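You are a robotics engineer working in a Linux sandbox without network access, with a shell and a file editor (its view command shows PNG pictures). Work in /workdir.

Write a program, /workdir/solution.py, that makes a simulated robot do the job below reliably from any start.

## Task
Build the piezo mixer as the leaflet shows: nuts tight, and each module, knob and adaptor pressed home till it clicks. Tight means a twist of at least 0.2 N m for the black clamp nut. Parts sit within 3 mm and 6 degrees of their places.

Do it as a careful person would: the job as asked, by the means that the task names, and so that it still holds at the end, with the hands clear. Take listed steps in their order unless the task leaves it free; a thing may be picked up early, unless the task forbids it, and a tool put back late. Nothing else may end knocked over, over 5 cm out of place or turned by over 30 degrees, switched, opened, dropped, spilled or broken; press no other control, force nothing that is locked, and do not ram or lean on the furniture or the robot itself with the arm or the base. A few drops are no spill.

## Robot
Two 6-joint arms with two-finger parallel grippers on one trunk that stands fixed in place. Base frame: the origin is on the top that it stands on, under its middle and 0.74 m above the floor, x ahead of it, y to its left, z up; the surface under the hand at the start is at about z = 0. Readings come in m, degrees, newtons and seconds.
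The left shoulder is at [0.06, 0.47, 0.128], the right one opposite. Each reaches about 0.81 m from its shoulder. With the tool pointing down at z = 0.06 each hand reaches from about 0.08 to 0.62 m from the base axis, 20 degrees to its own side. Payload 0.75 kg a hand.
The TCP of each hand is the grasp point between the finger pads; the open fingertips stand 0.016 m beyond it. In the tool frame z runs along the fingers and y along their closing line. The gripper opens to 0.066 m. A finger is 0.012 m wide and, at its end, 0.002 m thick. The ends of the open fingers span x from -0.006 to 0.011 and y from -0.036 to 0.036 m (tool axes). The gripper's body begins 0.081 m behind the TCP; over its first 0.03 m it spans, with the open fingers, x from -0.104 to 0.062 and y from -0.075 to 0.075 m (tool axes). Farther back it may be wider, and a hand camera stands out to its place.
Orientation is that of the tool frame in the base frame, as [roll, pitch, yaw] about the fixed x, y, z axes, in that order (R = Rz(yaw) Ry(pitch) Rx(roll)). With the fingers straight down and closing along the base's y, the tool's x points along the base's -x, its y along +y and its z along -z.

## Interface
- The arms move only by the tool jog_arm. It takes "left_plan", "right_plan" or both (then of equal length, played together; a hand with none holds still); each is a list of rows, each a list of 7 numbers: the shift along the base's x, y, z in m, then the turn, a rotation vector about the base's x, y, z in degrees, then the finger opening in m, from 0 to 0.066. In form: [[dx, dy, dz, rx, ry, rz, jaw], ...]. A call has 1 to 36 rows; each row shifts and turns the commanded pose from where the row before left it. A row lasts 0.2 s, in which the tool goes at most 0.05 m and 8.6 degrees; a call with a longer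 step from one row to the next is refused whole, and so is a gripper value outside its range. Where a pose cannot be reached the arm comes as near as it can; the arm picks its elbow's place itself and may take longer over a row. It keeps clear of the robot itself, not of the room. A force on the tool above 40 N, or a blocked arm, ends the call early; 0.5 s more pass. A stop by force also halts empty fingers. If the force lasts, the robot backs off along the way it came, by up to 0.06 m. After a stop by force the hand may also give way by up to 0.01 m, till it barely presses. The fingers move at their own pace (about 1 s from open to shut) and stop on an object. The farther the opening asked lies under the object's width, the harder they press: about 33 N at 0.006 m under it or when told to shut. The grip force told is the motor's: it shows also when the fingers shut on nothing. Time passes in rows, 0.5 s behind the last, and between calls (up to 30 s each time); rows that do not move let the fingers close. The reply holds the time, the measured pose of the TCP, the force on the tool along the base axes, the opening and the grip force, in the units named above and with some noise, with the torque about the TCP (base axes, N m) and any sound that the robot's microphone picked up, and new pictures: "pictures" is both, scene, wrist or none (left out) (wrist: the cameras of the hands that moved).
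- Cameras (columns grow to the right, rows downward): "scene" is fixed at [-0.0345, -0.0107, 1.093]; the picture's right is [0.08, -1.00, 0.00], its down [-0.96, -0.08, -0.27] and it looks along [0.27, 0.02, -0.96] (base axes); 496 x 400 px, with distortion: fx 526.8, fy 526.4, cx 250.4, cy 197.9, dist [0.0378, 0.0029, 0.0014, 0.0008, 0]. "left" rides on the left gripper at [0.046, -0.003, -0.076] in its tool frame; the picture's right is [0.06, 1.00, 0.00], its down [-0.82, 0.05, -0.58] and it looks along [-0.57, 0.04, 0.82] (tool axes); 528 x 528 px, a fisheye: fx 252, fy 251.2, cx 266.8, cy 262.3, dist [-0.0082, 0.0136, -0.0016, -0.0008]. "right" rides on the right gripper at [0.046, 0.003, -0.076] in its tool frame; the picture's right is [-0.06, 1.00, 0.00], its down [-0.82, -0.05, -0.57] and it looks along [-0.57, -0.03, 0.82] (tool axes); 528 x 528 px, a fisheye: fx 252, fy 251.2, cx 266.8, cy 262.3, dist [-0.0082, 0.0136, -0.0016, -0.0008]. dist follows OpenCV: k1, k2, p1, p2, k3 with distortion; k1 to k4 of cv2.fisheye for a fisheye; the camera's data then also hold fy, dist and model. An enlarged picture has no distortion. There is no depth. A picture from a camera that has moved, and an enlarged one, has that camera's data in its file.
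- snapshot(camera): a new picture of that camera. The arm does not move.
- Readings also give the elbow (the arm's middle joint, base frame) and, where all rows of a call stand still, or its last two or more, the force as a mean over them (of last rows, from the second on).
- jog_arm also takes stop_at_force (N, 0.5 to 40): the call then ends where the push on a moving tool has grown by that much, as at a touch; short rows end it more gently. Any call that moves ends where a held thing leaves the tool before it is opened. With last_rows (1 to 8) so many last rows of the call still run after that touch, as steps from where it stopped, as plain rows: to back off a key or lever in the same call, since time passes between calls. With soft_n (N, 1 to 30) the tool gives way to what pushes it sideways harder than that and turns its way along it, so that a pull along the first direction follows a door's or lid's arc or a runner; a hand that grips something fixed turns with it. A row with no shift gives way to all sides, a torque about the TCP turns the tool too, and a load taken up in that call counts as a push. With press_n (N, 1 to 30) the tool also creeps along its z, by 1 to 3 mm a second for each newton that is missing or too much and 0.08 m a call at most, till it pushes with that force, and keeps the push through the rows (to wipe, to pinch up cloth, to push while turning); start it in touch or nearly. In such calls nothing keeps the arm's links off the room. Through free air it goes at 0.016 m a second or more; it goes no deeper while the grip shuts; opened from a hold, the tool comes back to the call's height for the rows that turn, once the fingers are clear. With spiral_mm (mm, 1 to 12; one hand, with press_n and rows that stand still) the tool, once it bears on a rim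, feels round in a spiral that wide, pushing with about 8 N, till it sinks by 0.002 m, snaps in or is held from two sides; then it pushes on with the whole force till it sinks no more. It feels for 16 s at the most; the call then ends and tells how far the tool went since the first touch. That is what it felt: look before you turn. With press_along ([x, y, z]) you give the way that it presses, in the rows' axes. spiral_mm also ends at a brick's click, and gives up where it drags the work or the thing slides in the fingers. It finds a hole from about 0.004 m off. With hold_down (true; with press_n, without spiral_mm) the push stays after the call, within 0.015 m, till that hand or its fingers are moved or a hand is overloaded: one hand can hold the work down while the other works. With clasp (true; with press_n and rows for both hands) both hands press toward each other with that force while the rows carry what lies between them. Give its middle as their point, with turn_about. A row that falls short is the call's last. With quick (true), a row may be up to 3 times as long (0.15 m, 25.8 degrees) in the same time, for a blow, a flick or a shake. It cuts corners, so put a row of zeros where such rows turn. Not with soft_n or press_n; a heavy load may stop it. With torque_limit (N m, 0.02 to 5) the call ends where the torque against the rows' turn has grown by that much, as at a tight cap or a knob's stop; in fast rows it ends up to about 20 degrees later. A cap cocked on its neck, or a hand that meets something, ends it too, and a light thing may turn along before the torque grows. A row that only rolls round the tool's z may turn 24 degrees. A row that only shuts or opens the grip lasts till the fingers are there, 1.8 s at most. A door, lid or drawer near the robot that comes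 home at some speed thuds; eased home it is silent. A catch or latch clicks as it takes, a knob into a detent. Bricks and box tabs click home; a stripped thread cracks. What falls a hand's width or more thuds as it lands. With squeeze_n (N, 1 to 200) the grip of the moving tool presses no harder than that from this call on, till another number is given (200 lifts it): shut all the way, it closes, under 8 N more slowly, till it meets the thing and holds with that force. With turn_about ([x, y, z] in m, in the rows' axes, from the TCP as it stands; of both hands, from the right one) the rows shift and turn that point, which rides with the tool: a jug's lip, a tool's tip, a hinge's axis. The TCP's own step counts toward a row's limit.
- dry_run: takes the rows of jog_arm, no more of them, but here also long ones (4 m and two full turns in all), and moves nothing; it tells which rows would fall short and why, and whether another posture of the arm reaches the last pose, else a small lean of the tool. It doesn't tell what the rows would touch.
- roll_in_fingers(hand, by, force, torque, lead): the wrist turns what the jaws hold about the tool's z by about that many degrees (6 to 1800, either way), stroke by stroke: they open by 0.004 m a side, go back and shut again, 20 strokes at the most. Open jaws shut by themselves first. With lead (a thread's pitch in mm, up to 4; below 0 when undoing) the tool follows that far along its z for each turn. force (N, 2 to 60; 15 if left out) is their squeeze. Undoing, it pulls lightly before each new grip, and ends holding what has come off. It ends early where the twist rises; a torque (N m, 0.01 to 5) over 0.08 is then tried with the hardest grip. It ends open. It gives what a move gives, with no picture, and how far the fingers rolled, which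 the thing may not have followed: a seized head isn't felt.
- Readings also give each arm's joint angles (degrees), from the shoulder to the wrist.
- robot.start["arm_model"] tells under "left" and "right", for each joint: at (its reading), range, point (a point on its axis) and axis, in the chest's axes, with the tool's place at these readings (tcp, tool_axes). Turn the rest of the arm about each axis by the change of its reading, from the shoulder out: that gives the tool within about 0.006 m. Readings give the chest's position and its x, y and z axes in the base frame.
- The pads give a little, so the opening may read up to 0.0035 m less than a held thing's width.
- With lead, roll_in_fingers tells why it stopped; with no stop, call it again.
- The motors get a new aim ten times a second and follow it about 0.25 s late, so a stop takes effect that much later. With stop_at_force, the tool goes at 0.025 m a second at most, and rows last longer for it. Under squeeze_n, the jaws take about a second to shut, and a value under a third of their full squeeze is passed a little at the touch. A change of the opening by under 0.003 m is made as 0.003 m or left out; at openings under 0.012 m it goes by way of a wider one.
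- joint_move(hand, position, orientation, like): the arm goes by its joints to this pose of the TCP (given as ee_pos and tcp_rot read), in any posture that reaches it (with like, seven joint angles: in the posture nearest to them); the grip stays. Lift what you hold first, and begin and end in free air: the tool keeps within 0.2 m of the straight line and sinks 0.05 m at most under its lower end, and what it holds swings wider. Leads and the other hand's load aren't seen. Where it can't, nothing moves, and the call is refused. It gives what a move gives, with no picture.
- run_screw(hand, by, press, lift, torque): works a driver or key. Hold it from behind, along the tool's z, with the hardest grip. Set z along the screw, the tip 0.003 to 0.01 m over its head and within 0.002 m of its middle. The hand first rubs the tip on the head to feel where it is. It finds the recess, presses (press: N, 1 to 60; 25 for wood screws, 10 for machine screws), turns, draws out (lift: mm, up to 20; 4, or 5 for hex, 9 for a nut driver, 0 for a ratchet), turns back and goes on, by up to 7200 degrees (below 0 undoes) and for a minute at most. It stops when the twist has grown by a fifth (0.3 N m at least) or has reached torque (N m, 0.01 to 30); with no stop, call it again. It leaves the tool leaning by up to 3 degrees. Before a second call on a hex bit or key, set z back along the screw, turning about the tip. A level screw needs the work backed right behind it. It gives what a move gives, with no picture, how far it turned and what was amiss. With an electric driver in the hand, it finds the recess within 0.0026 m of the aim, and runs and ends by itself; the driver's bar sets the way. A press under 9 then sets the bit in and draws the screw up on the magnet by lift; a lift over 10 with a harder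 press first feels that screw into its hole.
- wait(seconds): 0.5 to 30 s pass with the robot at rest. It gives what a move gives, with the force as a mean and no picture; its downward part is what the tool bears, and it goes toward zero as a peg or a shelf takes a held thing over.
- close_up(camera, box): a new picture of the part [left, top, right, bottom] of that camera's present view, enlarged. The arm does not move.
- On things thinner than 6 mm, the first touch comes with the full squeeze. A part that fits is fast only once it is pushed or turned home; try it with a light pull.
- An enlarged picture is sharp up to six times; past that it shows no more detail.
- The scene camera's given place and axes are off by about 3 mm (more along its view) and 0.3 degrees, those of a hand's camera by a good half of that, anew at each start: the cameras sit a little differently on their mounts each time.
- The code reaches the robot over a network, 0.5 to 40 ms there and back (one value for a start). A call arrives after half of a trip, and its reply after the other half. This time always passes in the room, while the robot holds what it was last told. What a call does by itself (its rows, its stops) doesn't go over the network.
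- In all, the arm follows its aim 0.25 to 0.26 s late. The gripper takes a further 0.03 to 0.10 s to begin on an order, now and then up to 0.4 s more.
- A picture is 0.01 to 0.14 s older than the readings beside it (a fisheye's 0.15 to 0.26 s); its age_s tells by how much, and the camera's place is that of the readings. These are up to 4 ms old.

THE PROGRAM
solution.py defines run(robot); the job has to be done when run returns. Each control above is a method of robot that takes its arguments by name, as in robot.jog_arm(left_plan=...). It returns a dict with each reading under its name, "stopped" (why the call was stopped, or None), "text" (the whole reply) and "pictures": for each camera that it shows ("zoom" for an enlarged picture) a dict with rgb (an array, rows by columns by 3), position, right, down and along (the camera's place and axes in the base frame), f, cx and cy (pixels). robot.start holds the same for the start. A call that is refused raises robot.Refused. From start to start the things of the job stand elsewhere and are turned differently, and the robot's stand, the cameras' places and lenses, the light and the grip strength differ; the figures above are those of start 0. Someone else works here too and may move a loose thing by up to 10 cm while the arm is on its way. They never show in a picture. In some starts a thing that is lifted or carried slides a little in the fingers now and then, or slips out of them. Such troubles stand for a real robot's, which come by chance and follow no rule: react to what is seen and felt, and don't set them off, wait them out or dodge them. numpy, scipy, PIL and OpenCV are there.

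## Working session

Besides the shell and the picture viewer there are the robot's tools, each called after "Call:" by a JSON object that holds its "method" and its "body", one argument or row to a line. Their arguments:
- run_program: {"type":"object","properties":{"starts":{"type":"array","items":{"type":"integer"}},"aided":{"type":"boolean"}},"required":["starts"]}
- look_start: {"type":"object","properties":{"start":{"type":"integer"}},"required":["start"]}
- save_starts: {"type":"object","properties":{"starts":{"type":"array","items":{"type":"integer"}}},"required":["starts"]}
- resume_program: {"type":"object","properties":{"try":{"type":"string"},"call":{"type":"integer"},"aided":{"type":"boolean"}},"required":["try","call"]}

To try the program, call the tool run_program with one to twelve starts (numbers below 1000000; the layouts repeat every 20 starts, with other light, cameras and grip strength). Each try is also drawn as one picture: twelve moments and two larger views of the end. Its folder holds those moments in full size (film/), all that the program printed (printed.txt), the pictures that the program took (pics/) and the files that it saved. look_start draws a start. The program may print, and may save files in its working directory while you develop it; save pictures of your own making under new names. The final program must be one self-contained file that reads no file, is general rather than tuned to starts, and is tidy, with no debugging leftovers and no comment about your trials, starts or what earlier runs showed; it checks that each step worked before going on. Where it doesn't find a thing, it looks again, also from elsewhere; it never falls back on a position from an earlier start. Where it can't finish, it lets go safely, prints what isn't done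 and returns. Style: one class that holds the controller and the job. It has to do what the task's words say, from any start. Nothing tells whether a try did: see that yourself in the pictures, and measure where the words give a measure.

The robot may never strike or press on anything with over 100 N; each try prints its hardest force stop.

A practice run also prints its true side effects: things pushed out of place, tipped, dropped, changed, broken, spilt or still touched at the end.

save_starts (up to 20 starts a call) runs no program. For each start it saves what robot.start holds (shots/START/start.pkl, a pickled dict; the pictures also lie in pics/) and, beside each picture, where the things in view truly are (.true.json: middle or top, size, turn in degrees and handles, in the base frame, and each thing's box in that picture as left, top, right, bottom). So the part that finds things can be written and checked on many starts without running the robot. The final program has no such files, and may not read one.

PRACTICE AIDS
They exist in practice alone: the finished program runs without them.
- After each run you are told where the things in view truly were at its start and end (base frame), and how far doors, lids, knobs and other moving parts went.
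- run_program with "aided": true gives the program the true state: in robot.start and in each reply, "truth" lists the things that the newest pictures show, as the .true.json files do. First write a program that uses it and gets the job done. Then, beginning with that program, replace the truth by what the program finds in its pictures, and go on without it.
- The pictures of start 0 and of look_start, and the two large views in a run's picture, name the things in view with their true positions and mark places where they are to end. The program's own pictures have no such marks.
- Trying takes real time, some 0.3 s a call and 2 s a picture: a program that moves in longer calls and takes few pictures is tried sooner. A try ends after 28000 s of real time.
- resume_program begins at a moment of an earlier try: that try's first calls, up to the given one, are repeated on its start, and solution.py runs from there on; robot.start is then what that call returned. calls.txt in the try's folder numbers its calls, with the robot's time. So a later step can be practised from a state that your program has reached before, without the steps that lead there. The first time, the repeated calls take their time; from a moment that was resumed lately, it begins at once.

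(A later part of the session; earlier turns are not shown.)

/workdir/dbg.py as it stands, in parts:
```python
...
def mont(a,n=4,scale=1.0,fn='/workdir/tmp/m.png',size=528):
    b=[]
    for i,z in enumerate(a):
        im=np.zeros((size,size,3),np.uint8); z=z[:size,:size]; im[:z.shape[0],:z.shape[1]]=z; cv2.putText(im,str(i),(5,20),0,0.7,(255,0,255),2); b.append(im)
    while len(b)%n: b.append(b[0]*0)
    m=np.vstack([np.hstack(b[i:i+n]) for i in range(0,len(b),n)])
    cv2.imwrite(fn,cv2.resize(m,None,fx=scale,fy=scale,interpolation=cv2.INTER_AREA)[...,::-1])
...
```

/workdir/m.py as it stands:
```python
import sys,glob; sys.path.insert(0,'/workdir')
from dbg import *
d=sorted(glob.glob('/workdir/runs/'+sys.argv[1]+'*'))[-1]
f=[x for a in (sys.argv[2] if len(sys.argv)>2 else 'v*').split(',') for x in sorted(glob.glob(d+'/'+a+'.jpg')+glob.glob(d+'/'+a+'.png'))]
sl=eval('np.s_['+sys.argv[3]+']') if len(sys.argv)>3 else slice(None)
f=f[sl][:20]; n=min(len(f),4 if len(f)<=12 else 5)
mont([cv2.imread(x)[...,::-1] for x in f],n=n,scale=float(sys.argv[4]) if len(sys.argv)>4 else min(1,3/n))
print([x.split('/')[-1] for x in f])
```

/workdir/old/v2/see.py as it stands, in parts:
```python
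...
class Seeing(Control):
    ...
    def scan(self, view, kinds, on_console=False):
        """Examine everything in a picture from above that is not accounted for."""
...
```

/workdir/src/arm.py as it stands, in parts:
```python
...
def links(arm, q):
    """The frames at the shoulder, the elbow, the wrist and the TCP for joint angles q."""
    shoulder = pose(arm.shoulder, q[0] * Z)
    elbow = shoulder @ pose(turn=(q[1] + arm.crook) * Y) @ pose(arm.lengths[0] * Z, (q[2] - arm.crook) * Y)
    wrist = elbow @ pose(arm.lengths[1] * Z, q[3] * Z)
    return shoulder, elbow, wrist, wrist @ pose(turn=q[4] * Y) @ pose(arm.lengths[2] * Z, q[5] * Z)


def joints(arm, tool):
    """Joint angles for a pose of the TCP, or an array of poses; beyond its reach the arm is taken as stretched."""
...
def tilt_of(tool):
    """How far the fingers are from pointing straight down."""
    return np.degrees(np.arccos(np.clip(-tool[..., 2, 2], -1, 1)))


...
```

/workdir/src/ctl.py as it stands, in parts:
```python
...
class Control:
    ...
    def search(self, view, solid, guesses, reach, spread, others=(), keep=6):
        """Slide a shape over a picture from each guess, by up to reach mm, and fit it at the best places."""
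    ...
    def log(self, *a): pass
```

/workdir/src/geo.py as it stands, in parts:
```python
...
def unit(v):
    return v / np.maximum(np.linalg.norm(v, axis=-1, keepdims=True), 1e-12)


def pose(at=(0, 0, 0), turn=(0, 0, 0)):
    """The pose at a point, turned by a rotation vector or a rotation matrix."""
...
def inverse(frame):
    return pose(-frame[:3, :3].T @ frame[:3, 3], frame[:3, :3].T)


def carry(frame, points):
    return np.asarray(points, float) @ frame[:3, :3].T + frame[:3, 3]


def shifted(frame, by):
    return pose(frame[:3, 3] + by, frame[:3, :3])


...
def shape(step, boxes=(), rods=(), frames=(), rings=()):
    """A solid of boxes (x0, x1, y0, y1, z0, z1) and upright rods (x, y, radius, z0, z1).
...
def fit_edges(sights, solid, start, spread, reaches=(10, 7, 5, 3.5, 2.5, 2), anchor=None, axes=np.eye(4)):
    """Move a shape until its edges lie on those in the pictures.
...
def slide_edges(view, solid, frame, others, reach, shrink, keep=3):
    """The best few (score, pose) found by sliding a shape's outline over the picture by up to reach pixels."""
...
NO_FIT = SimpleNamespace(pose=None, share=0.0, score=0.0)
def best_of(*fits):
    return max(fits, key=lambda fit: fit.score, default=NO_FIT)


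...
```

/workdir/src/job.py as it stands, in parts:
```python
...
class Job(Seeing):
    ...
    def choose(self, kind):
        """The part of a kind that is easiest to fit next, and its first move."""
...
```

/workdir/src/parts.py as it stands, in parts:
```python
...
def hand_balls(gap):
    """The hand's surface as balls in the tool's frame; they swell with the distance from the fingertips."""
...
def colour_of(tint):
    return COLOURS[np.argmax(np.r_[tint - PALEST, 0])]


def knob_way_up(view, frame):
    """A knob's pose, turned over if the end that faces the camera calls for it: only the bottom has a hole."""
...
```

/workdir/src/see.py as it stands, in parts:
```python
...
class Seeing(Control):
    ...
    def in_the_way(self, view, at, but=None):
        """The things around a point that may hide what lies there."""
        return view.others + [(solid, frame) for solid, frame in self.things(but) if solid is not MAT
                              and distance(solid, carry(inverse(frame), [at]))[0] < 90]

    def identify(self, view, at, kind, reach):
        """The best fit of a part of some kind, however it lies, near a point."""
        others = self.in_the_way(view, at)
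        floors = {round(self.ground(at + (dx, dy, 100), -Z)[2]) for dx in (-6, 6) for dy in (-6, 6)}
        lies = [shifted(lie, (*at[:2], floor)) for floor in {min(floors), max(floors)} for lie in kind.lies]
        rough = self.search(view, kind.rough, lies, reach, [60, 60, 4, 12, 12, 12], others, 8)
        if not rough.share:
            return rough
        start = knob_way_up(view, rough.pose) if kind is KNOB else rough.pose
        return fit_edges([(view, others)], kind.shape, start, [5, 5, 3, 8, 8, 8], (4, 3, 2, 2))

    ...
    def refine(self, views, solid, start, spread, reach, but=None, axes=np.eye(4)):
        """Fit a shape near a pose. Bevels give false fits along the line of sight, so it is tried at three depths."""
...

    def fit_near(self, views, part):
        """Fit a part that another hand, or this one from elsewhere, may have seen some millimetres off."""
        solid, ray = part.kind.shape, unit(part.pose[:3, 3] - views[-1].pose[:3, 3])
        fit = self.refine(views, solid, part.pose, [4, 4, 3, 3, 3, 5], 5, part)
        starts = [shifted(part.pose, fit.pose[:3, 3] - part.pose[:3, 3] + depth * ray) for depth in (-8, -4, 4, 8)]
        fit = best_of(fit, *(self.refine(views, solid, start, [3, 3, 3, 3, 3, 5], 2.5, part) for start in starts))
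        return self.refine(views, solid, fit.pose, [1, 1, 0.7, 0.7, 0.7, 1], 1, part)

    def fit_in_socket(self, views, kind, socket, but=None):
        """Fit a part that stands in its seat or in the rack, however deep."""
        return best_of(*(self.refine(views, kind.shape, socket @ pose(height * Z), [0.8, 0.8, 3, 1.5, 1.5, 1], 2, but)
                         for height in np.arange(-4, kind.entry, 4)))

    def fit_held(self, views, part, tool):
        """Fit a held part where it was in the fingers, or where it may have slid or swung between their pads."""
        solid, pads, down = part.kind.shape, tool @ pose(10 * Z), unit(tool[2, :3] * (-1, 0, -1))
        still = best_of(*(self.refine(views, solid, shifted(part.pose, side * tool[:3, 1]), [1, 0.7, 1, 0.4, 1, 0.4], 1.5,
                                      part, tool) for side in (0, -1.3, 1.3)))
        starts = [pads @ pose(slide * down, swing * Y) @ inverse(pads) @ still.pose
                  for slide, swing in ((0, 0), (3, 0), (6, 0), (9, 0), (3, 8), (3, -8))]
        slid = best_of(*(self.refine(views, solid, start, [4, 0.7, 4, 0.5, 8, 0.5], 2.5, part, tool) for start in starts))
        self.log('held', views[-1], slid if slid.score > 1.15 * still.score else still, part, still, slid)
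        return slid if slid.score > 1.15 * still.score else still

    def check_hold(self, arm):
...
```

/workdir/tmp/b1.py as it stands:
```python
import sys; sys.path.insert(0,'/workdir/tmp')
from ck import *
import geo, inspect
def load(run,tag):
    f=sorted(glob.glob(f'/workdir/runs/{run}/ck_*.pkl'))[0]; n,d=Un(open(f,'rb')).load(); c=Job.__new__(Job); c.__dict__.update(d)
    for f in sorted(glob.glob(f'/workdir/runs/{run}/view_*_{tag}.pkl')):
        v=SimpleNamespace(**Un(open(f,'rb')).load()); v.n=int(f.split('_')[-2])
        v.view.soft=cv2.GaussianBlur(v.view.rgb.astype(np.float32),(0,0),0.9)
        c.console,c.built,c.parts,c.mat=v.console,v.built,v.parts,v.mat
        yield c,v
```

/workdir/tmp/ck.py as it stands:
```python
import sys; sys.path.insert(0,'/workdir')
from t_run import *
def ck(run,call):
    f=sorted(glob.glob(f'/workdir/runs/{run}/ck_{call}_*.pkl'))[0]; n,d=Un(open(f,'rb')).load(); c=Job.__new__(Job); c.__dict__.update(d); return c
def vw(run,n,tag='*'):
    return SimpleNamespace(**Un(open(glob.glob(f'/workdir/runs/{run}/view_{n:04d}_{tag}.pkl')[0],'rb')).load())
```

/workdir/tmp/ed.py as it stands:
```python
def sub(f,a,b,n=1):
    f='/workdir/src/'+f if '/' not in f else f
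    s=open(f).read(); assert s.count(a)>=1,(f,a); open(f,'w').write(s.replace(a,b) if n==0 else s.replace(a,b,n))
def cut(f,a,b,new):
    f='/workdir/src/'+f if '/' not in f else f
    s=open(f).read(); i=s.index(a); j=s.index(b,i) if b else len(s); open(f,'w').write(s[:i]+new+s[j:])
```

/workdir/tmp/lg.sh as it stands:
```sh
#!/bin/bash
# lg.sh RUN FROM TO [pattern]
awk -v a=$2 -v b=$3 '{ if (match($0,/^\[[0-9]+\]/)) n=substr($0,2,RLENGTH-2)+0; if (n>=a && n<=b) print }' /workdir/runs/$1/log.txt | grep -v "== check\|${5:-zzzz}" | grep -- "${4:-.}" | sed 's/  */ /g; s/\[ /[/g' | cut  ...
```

```bash
cd /workdir; cp src/see.py tmp/see_old.py; cat > tmp/e1.py <<'E'
import sys; sys.path.insert(0,'/workdir/tmp')
from ed import *
cut('see.py','    def fit_near','    def fit_in_socket','''    def scan(self, views, part, frames, spread, axes=np.eye(4)):
        """Fit a part wherever its outline matches best around some poses, at one depth after another."""
        solid, view, back = part.kind.shape, views[-1], inverse(views[-1].pose)
        sights = [(view, self.in_the_way(view, part.pose[:3, 3], part)) for view in views]
        others = [(other, back @ frame) for other, frame in sights[-1][1]]
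        ray = carry(part.pose, solid.middle) - view.pose[:3, 3]
        pixels = 8 * view.focal[0] / np.linalg.norm(ray)
        best = NO_FIT
        for depth in range(-10, 11, 2):
            matches = [match for frame in frames for match in slide_edges(
                view, solid, back @ shifted(frame, depth * unit(ray)), others, pixels, 2, 1)]
            if matches:
                start = view.pose @ max(matches, key=lambda match: match[0])[1]
                best = best_of(best, fit_edges(sights, solid, start, spread, (7, 5, 4, 3, 2.5), start, axes))
        return best

    def fit_near(self, views, part):
        """Fit a part that another hand, or this one from elsewhere, may have seen some millimetres off."""
        fit = self.refine(views, part.kind.shape, part.pose, [4, 4, 3, 3, 3, 5], 5, part)
        fit = best_of(fit, self.scan(views, part, [part.pose, pose(part.pose[:3, 3], fit.pose[:3, :3])], [3, 3, 3, 3, 3, 5]))
        return self.refine(views, part.kind.shape, fit.pose, [1, 1, 0.7, 0.7, 0.7, 1], 1, part)

''')
cut('see.py',"        starts = [pads @ pose(slide","        self.log('held'","""        starts = [pads @ pose(slide * down, swing * Y) @ inverse(pads) @ still.pose
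                  for slide, swing in ((0, 0), (4, 0), (8, 0), (3, 8), (3, -8))]
        loose = [4, 0.7, 4, 0.5, 8, 0.5]
        slid = best_of(*(self.refine(views, solid, start, loose, 2.5, part, tool) for start in starts),
                       self.scan(views, part, [part.pose], loose, tool))
""")
E
python tmp/e1.py; cat > tmp/b2.py <<'E'
from b1 import *
import time, see_old
Old=see_old.Seeing
if __name__=='__main__':
  rng=np.random.default_rng(1); T=np.zeros(2); bad=np.zeros(2); N=0; tag=sys.argv[1]
  for run in sys.argv[2:]:
    for c,v in load(run,tag):
        p=v.part
        if p.kind is BAR or v.fit.share<0.3+0.15*(tag=='near'): continue
        prior=p.pose; res=[]; tool=v.view.others[0][1]
        for trial in range(2):
            if tag=='near': p.pose=prior if not trial else shifted(v.fit.pose@pose(turn=rng.normal(0,1.5,3)),rng.normal(0,2.5,3))
            else: p.pose=prior if not trial else shifted(v.fit.pose,tool[:3,:3]@(rng.normal(0,1,3)*(2,0.5,4)))
            r=[]
            for i,K in enumerate((Old,Job)):
                t=time.time(); r.append(K.fit_near(c,[v.view],p) if tag=='near' else K.fit_held(c,[v.view],p,tool)); T[i]+=time.time()-t
            res.append(r)
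        best=best_of(v.fit,*res[0],*res[1])
        for trial,r in enumerate(res):
            e=[np.linalg.norm(carry(f.pose,p.kind.shape.middle)-carry(best.pose,p.kind.shape.middle)) for f in r]; N+=1; bad+=np.array(e)>1.8
            if e[1]>1.8 or e[0]>1.8 and not trial: print(run[-3:],v.n,p.kind.name,trial,f'best {best.share:.2f}/{best.score:.0f}',*[f'| {f.share:.2f}/{f.score:.0f} e{x:.1f}' for f,x in zip(r,e)])
  print(tag,N,bad,T/N)
E
cd tmp; export OMP_NUM_THREADS=1; (timeout 560 python b2.py near 038_start2{14,06,07,13,15,11} > o1.txt &  timeout 560 python b2.py held 038_start2{14,11,07} > o2.txt; wait); cat o1.txt o2.txt
```

```text
214 998 adaptor 0 best 0.78/54 | 0.61/24 e3.1 | 0.78/54 e0.0
214 1028 adaptor 0 best 0.79/52 | 0.65/25 e11.2 | 0.79/52 e0.0
214 1028 adaptor 1 best 0.79/52 | 0.65/25 e9.9 | 0.67/29 e6.6
near 264 [24.  1.] [0.26 0.34]
214 1036 adaptor 0 best 0.77/34 | 0.40/6 e16.5 | 0.77/34 e0.0
214 1036 adaptor 1 best 0.77/34 | 0.41/6 e13.1 | 0.55/12 e1.9
214 1038 adaptor 0 best 0.75/33 | 0.37/4 e10.2 | 0.74/33 e0.3
214 1040 adaptor 0 best 0.77/35 | 0.40/6 e10.5 | 0.77/35 e0.0
214 1040 adaptor 1 best 0.77/35 | 0.40/7 e17.2 | 0.40/7 e17.2
211 307 module 0 best 0.80/200 | 0.61/88 e1.9 | 0.80/200 e0.0
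211 894 knob 0 best 0.91/77 | 0.46/12 e9.5 | 0.91/77 e0.0
211 894 knob 1 best 0.91/77 | 0.31/3 e9.7 | 0.56/21 e4.9
211 897 knob 0 best 0.83/61 | 0.51/12 e3.2 | 0.83/61 e0.0
207 261 module 0 best 0.56/63 | 0.53/48 e3.2 | 0.56/63 e0.0
207 261 module 1 best 0.56/63 | 0.58/62 e7.1 | 0.58/62 e7.1
207 959 adaptor 0 best 0.76/41 | 0.65/26 e2.1 | 0.76/41 e0.0
207 961 adaptor 1 best 0.76/41 | 0.40/7 e6.4 | 0.62/24 e3.1
held 344 [46.  5.] [0.42 0.61]
```

```bash
cd /workdir; W=150 tmp/lg.sh 038_start211 0 2000 . "look\|both\|console" | grep -B8 -A2 "Trying" | cut -c1-150; echo; W=150 tmp/lg.sh 038_start215 0 2000 . "look\|both\|console" | grep -B5 -A1 "Trying" | cut -c1-150
```

```text
[867] held blue knob 0.88/79 [326.7 -76.6 100. ] tilt 1 yaw 74 d [0.07 -0.23 0.58 0.11 -0.03 -0. ] 0.88/79 0.88/81
[871] held blue knob 0.86/72 [326.3 -75.2 73.7] tilt 0 yaw 75 d [-0.15 0. -0.48 -0.02 0.01 0. ] 0.86/72 0.87/73
[880] over [1.46 -0.36 0.07 0.04 0.13 0.2 ] F [0.3 -0.4 1.6] gap 18.0
[881] in [1.53 0.04 -4.19 0.19 0.22 -0.17] F [1.8 -0.6 4.2] gap 18.0
[882] jog_arm {'press_n': 9, 'press_along': [0, 0, -1], 'spiral_mm': 3} the left tool went since the first touch: [0.0006, -0.0002, -0.0041] | stopped
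[882] spiral [2.34 -0.13 -4.27 -0.31 3.03 -0.55] F [-3.5 5.9 -4.2] gap 17.8
[889] jog_arm {} heard: snap
[890] jog_arm {} stops so far: 1, the hardest at 43 N | stopped in row 4 (left hand): the force on the tool passed its limit at 43 N (the readings are
Trying again: the left hand stopped: stopped in row 4 (left hand): the force on the tool passed its limit at 43 N (the readings are from after the sto
[891] jog_arm {} heard: pop | stops so far: 1, the hardest at 43 N
[891] move blue knob left w19 tilt 12->10 cost 21 blue
[894] held blue knob 0.46/12 [328.3 -76.9 91. ] tilt 11 yaw -166 d [0.13 2.77 -1.64 11.91 -0.63 0.02] 0.33/4 0.46/12
Trying again: the knob is not to be seen in the fingers.
[894] move blue knob left w19 tilt 9->10 cost 25 [109.4 71.8 0. ] tilt 0 yaw -165
[897] held blue knob 0.51/12 [106.9 71. 59.2] tilt 7 yaw -165 d [0.02 -0.32 10.62 6.37 3.66 -0.01] 0.24/2 0.51/12

[850] seated green knob 0.86/92 [275.6 9.4 50.3] tilt 1 yaw -1 d [-0.45 -0.55 0.45 0.17 0.12 74.82] [0.28 0.25 -0.41 -0.11 0.08 0. ] [0. 0. 0.77 0. ]
[850] move white knob right w19 tilt 42->50 cost 43 [350. -191.4 9.1] tilt 0 yaw 105
[855] near white knob 0.91/103 [208.7 -334.6 10.3] tilt 90 yaw 1 d [1.75 -0.08 1.08 -0.01 -0.27 0. ]
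[858] at [-0.46 -0.18 -11.1 -0.14 0.06 0.15] F [0.9 0.2 3.1] gap 25.9
[861] shut [-0.42 -1.01 -10.63 0.03 0.02 0.32] F [0. -0.4 0.7] gap 16.2
Trying again: the fingers did not close well on the knob.
[863] move white knob right w19 tilt 52->40 cost 48 [284.5 -250.8 9.1] tilt 0 yaw 45
[867] near white knob 0.81/84 [208.1 -333.3 11. ] tilt 90 yaw 1 d [-0.55 0.73 -1.23 -0.57 0.35 -0. ]
[872] jog_arm {} right hand out of reach, approached as far as the arm can: row 1 (row 1: the arm would meet the robot's body; short by 0.004 m and 0.
Trying again: the right hand stopped: out of reach.
[874] move white knob right w19 tilt 42->50 cost 52 [350. -191.4 9.1] tilt 0 yaw 105
[878] near white knob 0.90/99 [207.9 -334.4 10.4] tilt 90 yaw 1 d [-0.24 -0.63 1.06 0.49 -0.16 0. ]
[881] at [0.3 -0.42 -11.27 0.11 0.08 -0.03] F [0.9 -0.9 2.5] gap 26.2
[882] jog_arm {} right hand out of reach, approached as far as the arm can: row 1 (row 1: the arm would meet the robot's body; short by 0.003 m and 0.
Trying again: the right hand stopped: out of reach.
[884] move white knob right w19 tilt 0->90 cost 57 [350. -182.5 18.6] tilt 90 yaw 45
```

```bash
cd /workdir/tmp; ls ../runs/038_start215/ck_8[5-9]*; grep -h "^\[872\]\|^\[882\]" ../runs/038_start215/log.txt | cut -c1-400; cat > b4.py <<'E'
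from b1 import *
def segd(P,a,b):
    t=np.clip((P-a)@(b-a)/((b-a)@(b-a)),0,1); return np.linalg.norm(P-a-t[:,None]*(b-a),axis=1)
def info(c,arm,tool):
    q=joints(arm,tool); s,e,w,t=links(arm,q); h=hand_balls(30); P=carry(tool,h[:,:3])
    base=arm.shoulder*(1,1,0)
    return f'q {np.round(q)} hand-upper {segd(P,s[:3,3],e[:3,3]).min():.0f} hand-base {segd(P,base,s[:3,3]).min():.0f} hand-fore {segd(P[h[:,2]>-145],e[:3,3],e[:3,3]*0.3+0.7*w[:3,3]).min():.0f} wrist r {np.hypot(*(w[:2,3]-s[:2,3])):.0f} z {w[2,3]:.0f}'
c=ck('038_start215',850)
p=[p for p in c.parts if p.kind is KNOB and colour_of(p.tint)=='white'][0]
for call in (850,863,874,884):
    c=ck('038_start215',call); m,p=c.choose(KNOB); print(call,info(c,m.arm,p.pose@m.hold),tilt_of(p.pose@m.hold).round())
E
python b4.py
```

```text
../runs/038_start215/ck_863_2020.4.pkl
../runs/038_start215/ck_874_2046.0.pkl
../runs/038_start215/ck_884_2069.2.pkl
../runs/038_start215/ck_894_2095.7.pkl
[872] jog_arm {} right hand out of reach, approached as far as the arm can: row 1 (row 1: the arm would meet the robot's body; short by 0.004 m and 0.0 degrees)
[882] jog_arm {} right hand out of reach, approached as far as the arm can: row 1 (row 1: the arm would meet the robot's body; short by 0.003 m and 0.0 degrees)Traceback (most recent call last):
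  File "/workdir/tmp/b4.py", line 8, in <module>
    c=ck('038_start215',850)
  File "/workdir/tmp/ck.py", line 4, in ck
    f=sorted(glob.glob(f'/workdir/runs/{run}/ck_{call}_*.pkl'))[0]; n,d=Un(open(f,'rb')).load(); c=Job.__new__(Job); c.__dict__.update(d); return c
      ~~~~~~~~~~~~~~~~~~~~~~~~~~~~~~~~~~~~~~~~~~~~~~~~~~~~~~~~~^^^
IndexError: list index out of range
```

```bash
cd /workdir/tmp; ls ../runs/038_start215/ | grep "ck_8[34]"; sed -i "s/^c=ck('038_start215',850)//; /^p=\[p for/d; s/(850,863,874,884)/(849,863,874,884)/" b4.py; python b4.py
```

```text
ck_848_1983.9.pklTraceback (most recent call last):
  File "/workdir/tmp/b4.py", line 10, in <module>
    c=ck('038_start215',call); m,p=c.choose(KNOB); print(call,info(c,m.arm,p.pose@m.hold),tilt_of(p.pose@m.hold).round())
  File "/workdir/tmp/ck.py", line 4, in ck
    f=sorted(glob.glob(f'/workdir/runs/{run}/ck_{call}_*.pkl'))[0]; n,d=Un(open(f,'rb')).load(); c=Job.__new__(Job); c.__dict__.update(d); return c
      ~~~~~~~~~~~~~~~~~~~~~~~~~~~~~~~~~~~~~~~~~~~~~~~~~~~~~~~~~^^^
IndexError: list index out of range
```

```bash
cd /workdir/tmp; sed -i "s/(849,/(848,/" b4.py; python b4.py; grep -h "^\[88[4-9]\]\|^\[89[0-9]\]\|^\[90[0-9]\]" ../runs/038_start215/log.txt | grep "move\|at \|shut\|down" | sed 's/  */ /g' | cut -c1-130
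```

```text
848 q [ -3.  -2. 154.  48.  57.  54.] hand-upper 101 hand-base 96 hand-fore 118 wrist r 191 z 165 42.0
863 q [ -11.    4.  155.   55.   62. -139.] hand-upper 103 hand-base 92 hand-fore 105 wrist r 189 z 143 52.0
874 q [ -3.  -2. 154.  48.  57.  55.] hand-upper 102 hand-base 98 hand-fore 118 wrist r 192 z 167 42.0
884 q [ 41. -14. 149.   0.  45. -50.] hand-upper 120 hand-base 120 hand-fore 132 wrist r 195 z 222 0.0
[884] move white knob right w19 tilt 0->90 cost 57 [ 350. -182.5 18.6] tilt 90 yaw 45
[891] at [ 0.47 -0.05 0.14 0.07 -0.1 0.31] F [0.2 0.6 4.6] gap 33.3
[893] shut [-0.3 -0.19 0.42 0.07 -0.39 0.21] F [2.8 2.1 3.7] gap 17.8
[895] move white knob right w19 tilt 1->1 cost 57 [ 350. -182.5 18.6] tilt 90 yaw 0
[904] down [ 350.12 -182.6 19.47] F [-0.2 0.1 8.4] gap 17.8
[906] move white knob right w19 tilt 50->40 cost 33 [ 284.5 -250.8 9.1] tilt 0 yaw 45
```

```bash
cd /workdir; W=150 tmp/lg.sh 038_start218 0 2000 . "look\|both\|console" | grep -B5 -A3 "Trying.*slipped" | cut -c1-150; tail -8 runs/038_start218/log.txt | cut -c1-150; ls runs/038_start218/v*middle* | tail -4;  python m.py 038_start218 'v*middle*' 2:5 1
```

```text
[218] at [0.33 -0.79 -0.03 0.15 0.03 -0.03] F [0.7 -0.7 1.8] gap 38.0
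[220] shut [-0.1 -0.32 0.18 0.06 -0.17 -0.03] F [-0.4 -0.4 1. ] gap 23.2
[222] held white module 0.58/68 [369.4 132. 83.6] tilt 1 yaw 5 d [-0.47 0.27 0.19 0.78 0. 0. ] 0.58/68 0.61/75
[222] move white module left w23.6 tilt 0->1 cost 24 [101.6 71.8 26.7] tilt 0 yaw 0
[223] jog_arm {} stopped in row 19 (left hand): the held thing left the tool; the commanded pose is now the measured one
Trying again: the module slipped out of the left hand.
[229] hunt 0.00/0 d 
[289] found white module 0.80/191 [254.7 81.5 71.2] tilt 0 yaw 3 d 
[289] found white module 0.72/151 [255.3 82.1 71.5] tilt 1 yaw 3 d 
--
[430] move green module right w12 tilt 1->0 cost 13 green
[436] near green module 0.77/134 [102.3 79.4 26. ] tilt 0 yaw 90 d [3.93 -0.52 -0.45 -0.45 -0.76 0.4 ]
[439] at [-0.46 -0.94 -0.36 -0.19 -0.08 -0.21] F [-0.5 1.3 1.4] gap 26.1
[441] shut [-0.36 -0.64 0.02 -0.29 -0.08 -0.21] F [0.4 2. 2.3] gap 11.0
[442] jog_arm {} stopped in row 12 (right hand): the held thing left the tool; the commanded pose is now the measured one
Trying again: the module slipped out of the right hand.
[449] hunt 0.00/0 d 
[455] found green module 0.70/115 [98.7 94.9 26.9] tilt 1 yaw 88 d 
[455] found green module 0.68/115 [99. 94. 27.] tilt 1 yaw 88 d 
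--
[561] at [0.66 -0.52 -0.38 -0.07 -0.13 0.07] F [-2.1 -2.6 1. ] gap 28.1
[563] shut [0.67 -0.42 0.13 0.03 -0.13 0.07] F [3.7 3.9 3.4] gap 13.3
[567] held locking bar 0.84/110 [450.7 -37. 74.4] tilt 1 yaw 0 d [-1.33 -0.28 0.43 -0.15 -0. -0.1 ] 0.84/110 0.83/103
[567] move locking bar right w14 tilt 1->0 cost 15 only
[568] jog_arm {} stopped in row 8 (right hand): the held thing left the tool; the commanded pose is now the measured one
Trying again: the locking bar slipped out of the right hand.
[573] middle 0.34/30 [480.7 -15.5 26.2] tilt 0 yaw 3 d 
[575] middle 0.59/154 [486.3 -62. 24.8] tilt 1 yaw 3 d 
Trying again: no hand can get at a locking bar.
[639] middle  0.60/167 [485.4 -53.3  25.4] tilt 1 yaw 3 d 
Trying again: no hand can get at a locking bar.
== checkpoint 640 t=1688 cpu=194
[644] middle  0.36/36 [481.9 -11.8  26. ] tilt 0 yaw 4 d 
[646] middle  0.61/174 [486.6 -61.8  24.4] tilt 1 yaw 3 d 
Trying again: no hand can get at a locking bar.
Giving up: a locking bar would not go on.
Not done: locking bar (only); clamp nut (left, right); knob (red, yellow, green, blue, white); adaptor (IN 1, IN 2, IN 3, IN 4)
runs/038_start218/v0637_middle.jpg
runs/038_start218/v0639_middle.jpg
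runs/038_start218/v0644_middle.jpg
runs/038_start218/v0646_middle.jpg
['v0573_middle.jpg', 'v0575_middle.jpg', 'v0578_middle.jpg']
```

View /workdir/tmp/m.png

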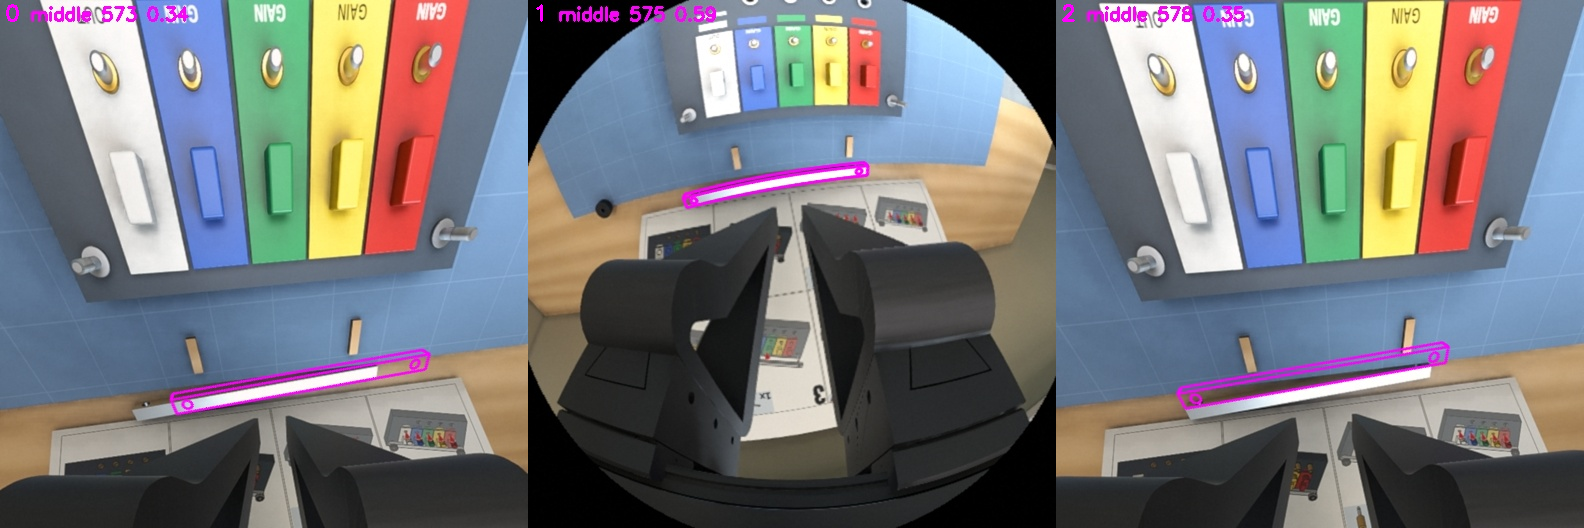

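```bash
cd /workdir; ls runs/038_start202/film | tr '\n' ' '; python - <<'E'
import cv2
im=cv2.imread('/workdir/runs/038_start202/film.png'); print(im.shape)
h=im.shape[0]; cv2.imwrite('/workdir/tmp/m.png',im[int(h*0.55):])
E
```

```text
00_0s.png 01_63s.png 02_121s.png 03_206s.png 04_348s.png 05_554s.png 06_860s.png 07_1062s.png 08_1316s.png 09_1630s.png 10_2012s.png 11_2384s.png (1000, 1280, 3)
```

View /workdir/tmp/m.png

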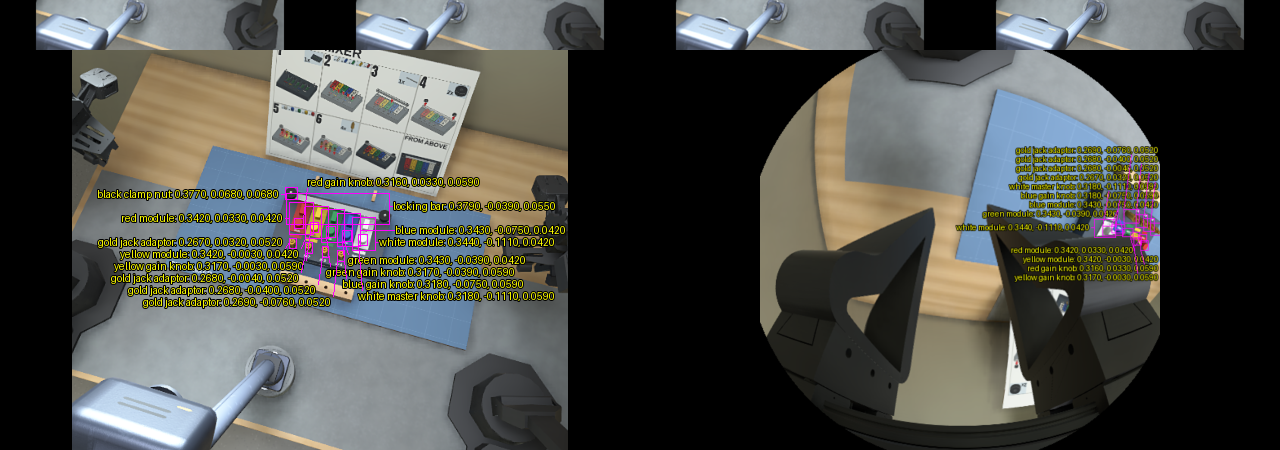

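```bash
cd /workdir; ls runs | head -12 | tr '\n' ' '; ls runs/00[1-3]*/pics | head -40 | tr '\n' ' '; ls pics | head
```

```text
002_start1 003_start7 004_start4 005_start4 006_start0 007_start10 007_start23 008_start24 009_start24 010_start1 010_start4 010_start9 runs/002_start1/pics: 000_left.json 000_left.png 000_right.json 000_right.png 000_scene.json 000_scene.png  runs/003_start7/pics: 000_left.json 000_left.png 000_right.json 000_right.png 000_scene.json 000_scene.png 001_left.json 001_left.png 001_right.json 001_right.png 001_scene.json 001_scene.png 002_zoom.json 002_zoom.png 003_zoom.json 003_zoom.png 004_zoom.json 004_zoom.png 005_zoom.json 005_zoom.png 006_zoom.json 006_zoom.png 007_zoom.json 007_zoom.png 008_zoom.json 008_zoom.png 009_left.json 009_left.png 
```

```bash
cd /workdir; python - <<'E'
import sys,glob; sys.path.insert(0,'/workdir')
from dbg import *
f=sorted(glob.glob('runs/003_start7/pics/00[2-8]_zoom.png'))+sorted(glob.glob('runs/038_start202/v*seated.jpg'))[9:10]
mont([cv2.resize(cv2.imread(x)[...,::-1],(400,400)) for x in f],n=4,scale=1)
E
```

```text
(no output)
```

View /workdir/tmp/m.png

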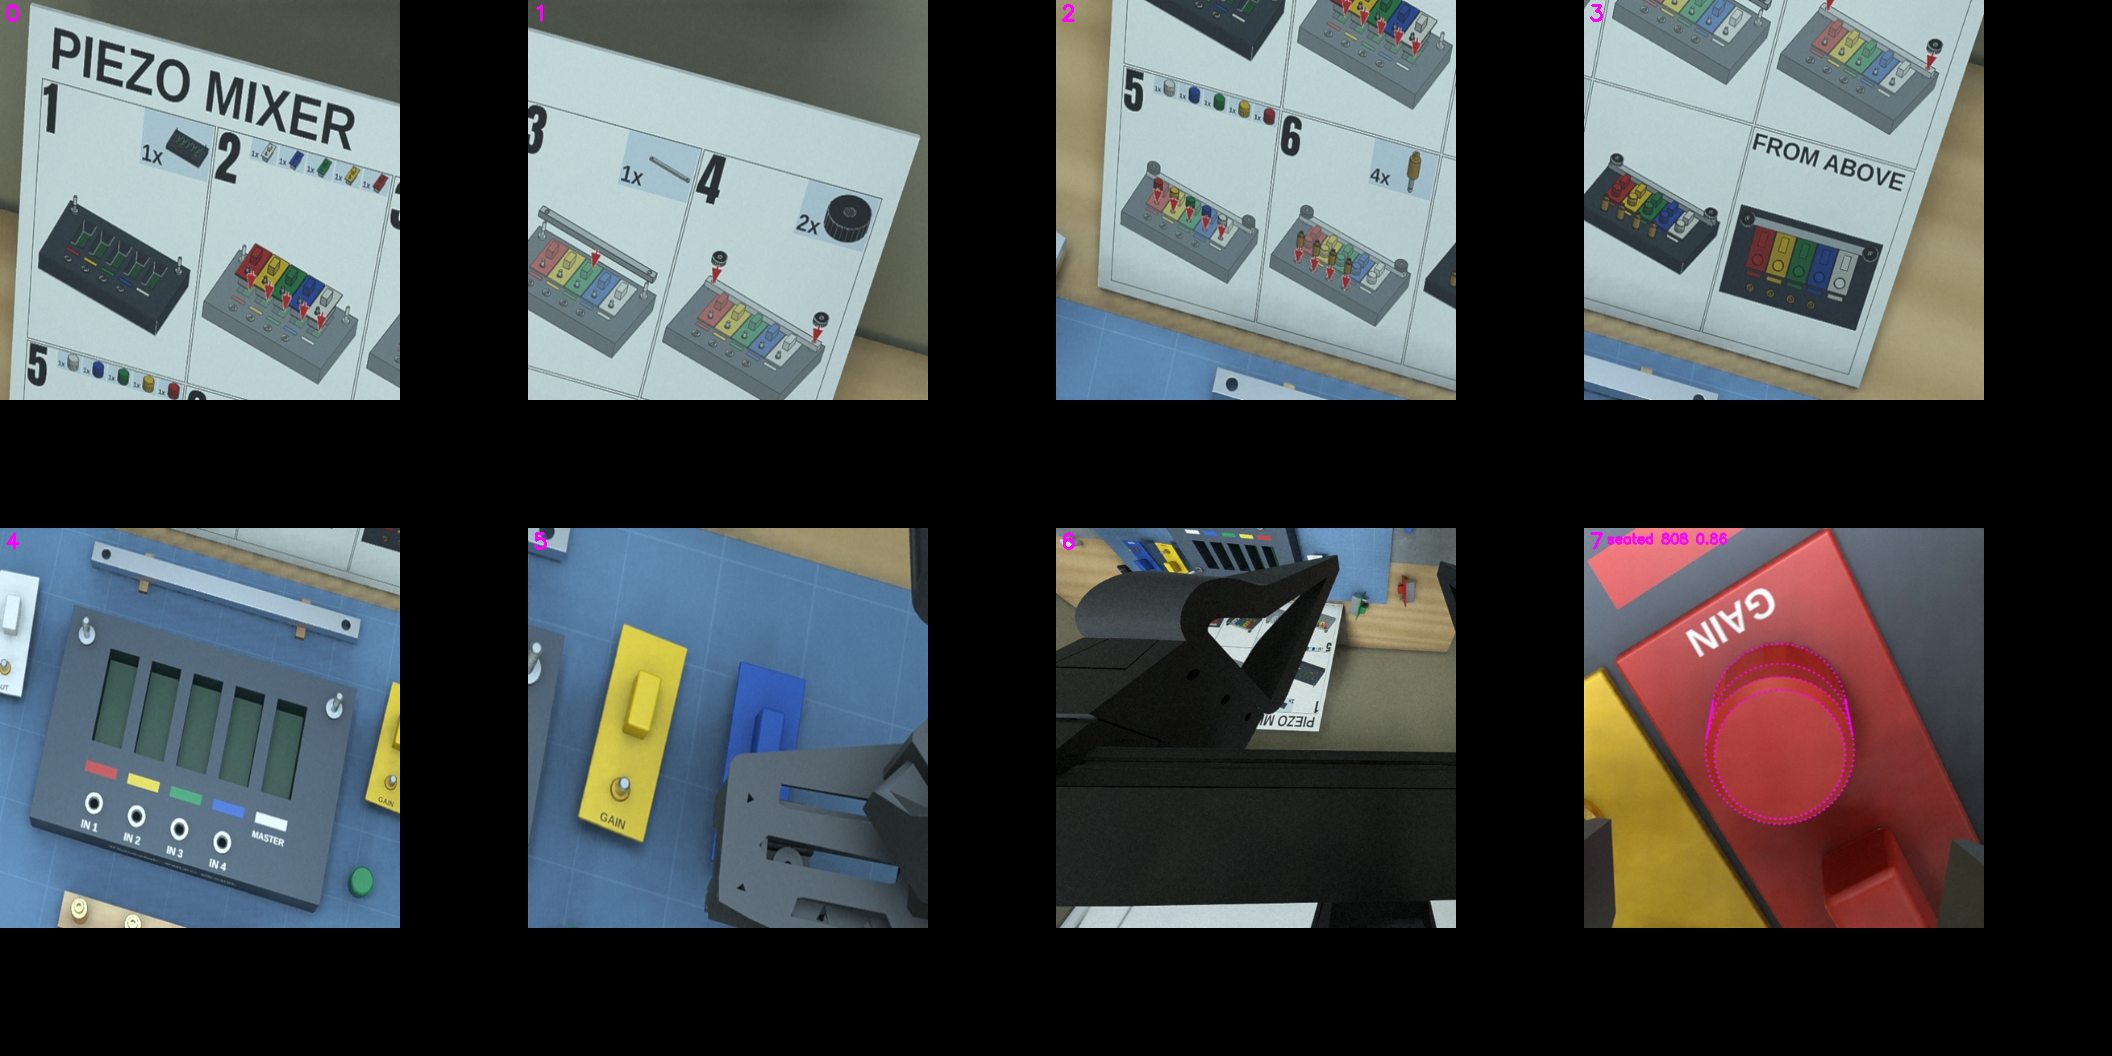

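```bash
cd /workdir; cp src/see.py tmp/see_old.py; cat > tmp/e1.py <<'E'
import sys; sys.path.insert(0,'/workdir/tmp')
from ed import *
sub('see.py','''        start = knob_way_up(view, rough.pose)''','''        if kind is MODULE and rough.share > 0.3:
            pivot = pose(carry(rough.pose, kind.shape.middle))
            rolls = [pivot @ pose(turn=yaw * Z) @ pose(turn=roll * rough.pose[:3, 0]) @ inverse(pivot) @ rough.pose
                     for roll in range(-24, 25, 8) for yaw in (0, 180)]
            starts = [shifted(roll, rise * unit(view.pose[:3, 3] - at)) for roll in rolls for rise in (-6, 0, 6)]
            rough = best_of(rough, self.search(view, kind.rough, starts, 10, [10, 10, 4, 6, 6, 6], others))
        start = knob_way_up(view, rough.pose)''')
E
python tmp/e1.py; cat > tmp/b5.py <<'E'
from b1 import *
import time, see_old, re
run=sys.argv[1]; where=np.array(eval(sys.argv[2])); T=np.zeros(2)
L={int(m[1]):np.array([float(x) for x in m[2].split()]) for m in re.finditer(r'\[(\d+)\] look \[([^\]]*)\]',open(f'/workdir/runs/{run}/log.txt').read())}
k=0
for c,v in load(run,'look'):
    at=L[v.n]
    if np.linalg.norm(at[:2]-where)>50: continue
    k+=1
    if k>22: break
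    r=[]
    for i,K in enumerate((see_old.Seeing,Job)):
        t=time.time(); r.append(K.identify(c,v.view,at,MODULE,6+0.75*MODULE.shape.radius)); T[i]+=time.time()-t
    print(v.n,*[f'| {f.share:.2f}/{f.score:.0f} {ps(f.pose)}' for f in r])
print(T/k)
E
cd tmp; python b5.py 038_start200 496,285 | sed 's/  */ /g'
```

```text
140 | 0.50/57 [499.6 285.5 14.7] tilt 87 yaw -114 | 0.59/102 [495.9 285.7 19.5] tilt 94 yaw -114
146 | 0.51/59 [499.1 284.7 26.9] tilt 73 yaw -114 | 0.63/152 [496. 285.8 18. ] tilt 94 yaw -113
148 | 0.47/57 [498.4 284.1 22.3] tilt 81 yaw -114 | 0.60/141 [495.8 285. 18.8] tilt 94 yaw -114
150 | 0.47/46 [497.3 284.2 25.3] tilt 83 yaw -114 | 0.66/148 [495.7 285.9 17.8] tilt 94 yaw -114
152 | 0.59/113 [494.9 285.4 17.7] tilt 97 yaw 65 | 0.57/98 [494.9 285.5 16.9] tilt 98 yaw 66
154 | 0.38/25 [503.2 285.8 19.6] tilt 71 yaw 68 | 0.66/164 [495.4 285.9 17.7] tilt 98 yaw 66
162 | 0.51/68 [499.9 285.7 11.6] tilt 88 yaw -114 | 0.62/137 [495.7 285.6 19.1] tilt 94 yaw -114
164 | 0.48/46 [500.1 284.1 18.5] tilt 78 yaw -114 | 0.68/171 [495.9 285.8 18.7] tilt 94 yaw -114
168 | 0.51/70 [498. 285.1 19. ] tilt 86 yaw -113 | 0.67/190 [495.2 285.2 18.4] tilt 94 yaw -114
170 | 0.48/51 [498.8 285.1 25.6] tilt 77 yaw 67 | 0.57/104 [495.7 285.5 18.1] tilt 94 yaw 66
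172 | 0.51/66 [498.9 283.9 22.4] tilt 77 yaw 67 | 0.54/94 [495.6 285.6 18.4] tilt 94 yaw 66
493 | 0.44/36 [499.4 284.7 25.3] tilt 74 yaw -113 | 0.61/133 [496.1 285.8 17.6] tilt 94 yaw -113
495 | 0.45/47 [501.8 285.5 9.8] tilt 86 yaw -114 | 0.58/101 [496.1 285.2 18.5] tilt 95 yaw -113
497 | 0.43/41 [501.2 287.3 13.1] tilt 86 yaw -112 | 0.60/132 [496.1 285.7 19. ] tilt 94 yaw -114
499 | 0.33/17 [486. 287.1 20.9] tilt 19 yaw 69 | 0.39/21 [487.9 291.8 16.9] tilt 18 yaw 71
501 | 0.51/63 [498.5 284.3 22.2] tilt 80 yaw 67 | 0.54/92 [496.2 285.5 17.6] tilt 95 yaw 67
505 | 0.45/40 [500.2 283.4 19.7] tilt 75 yaw -113 | 0.64/149 [495.6 285.3 17.8] tilt 94 yaw -113
507 | 0.34/13 [487.1 202.4 18.7] tilt 9 yaw -89 | 0.39/26 [484.1 205.1 17.7] tilt 27 yaw 90
513 | 0.54/76 [500.6 283.8 20.7] tilt 74 yaw -113 | 0.70/200 [495.6 286. 16.4] tilt 99 yaw -113
515 | 0.39/23 [504.4 292.5 26.6] tilt 65 yaw 65 | 0.45/49 [495.8 285.7 18.1] tilt 95 yaw 64
525 | 0.59/105 [497.4 286. 20.6] tilt 90 yaw -113 | 0.67/180 [496. 285.6 17.9] tilt 94 yaw -113
527 | 0.53/76 [498.2 285.1 21.4] tilt 83 yaw -113 | 0.65/173 [496. 285.9 18.3] tilt 94 yaw -113
[0.46 0.66]
```

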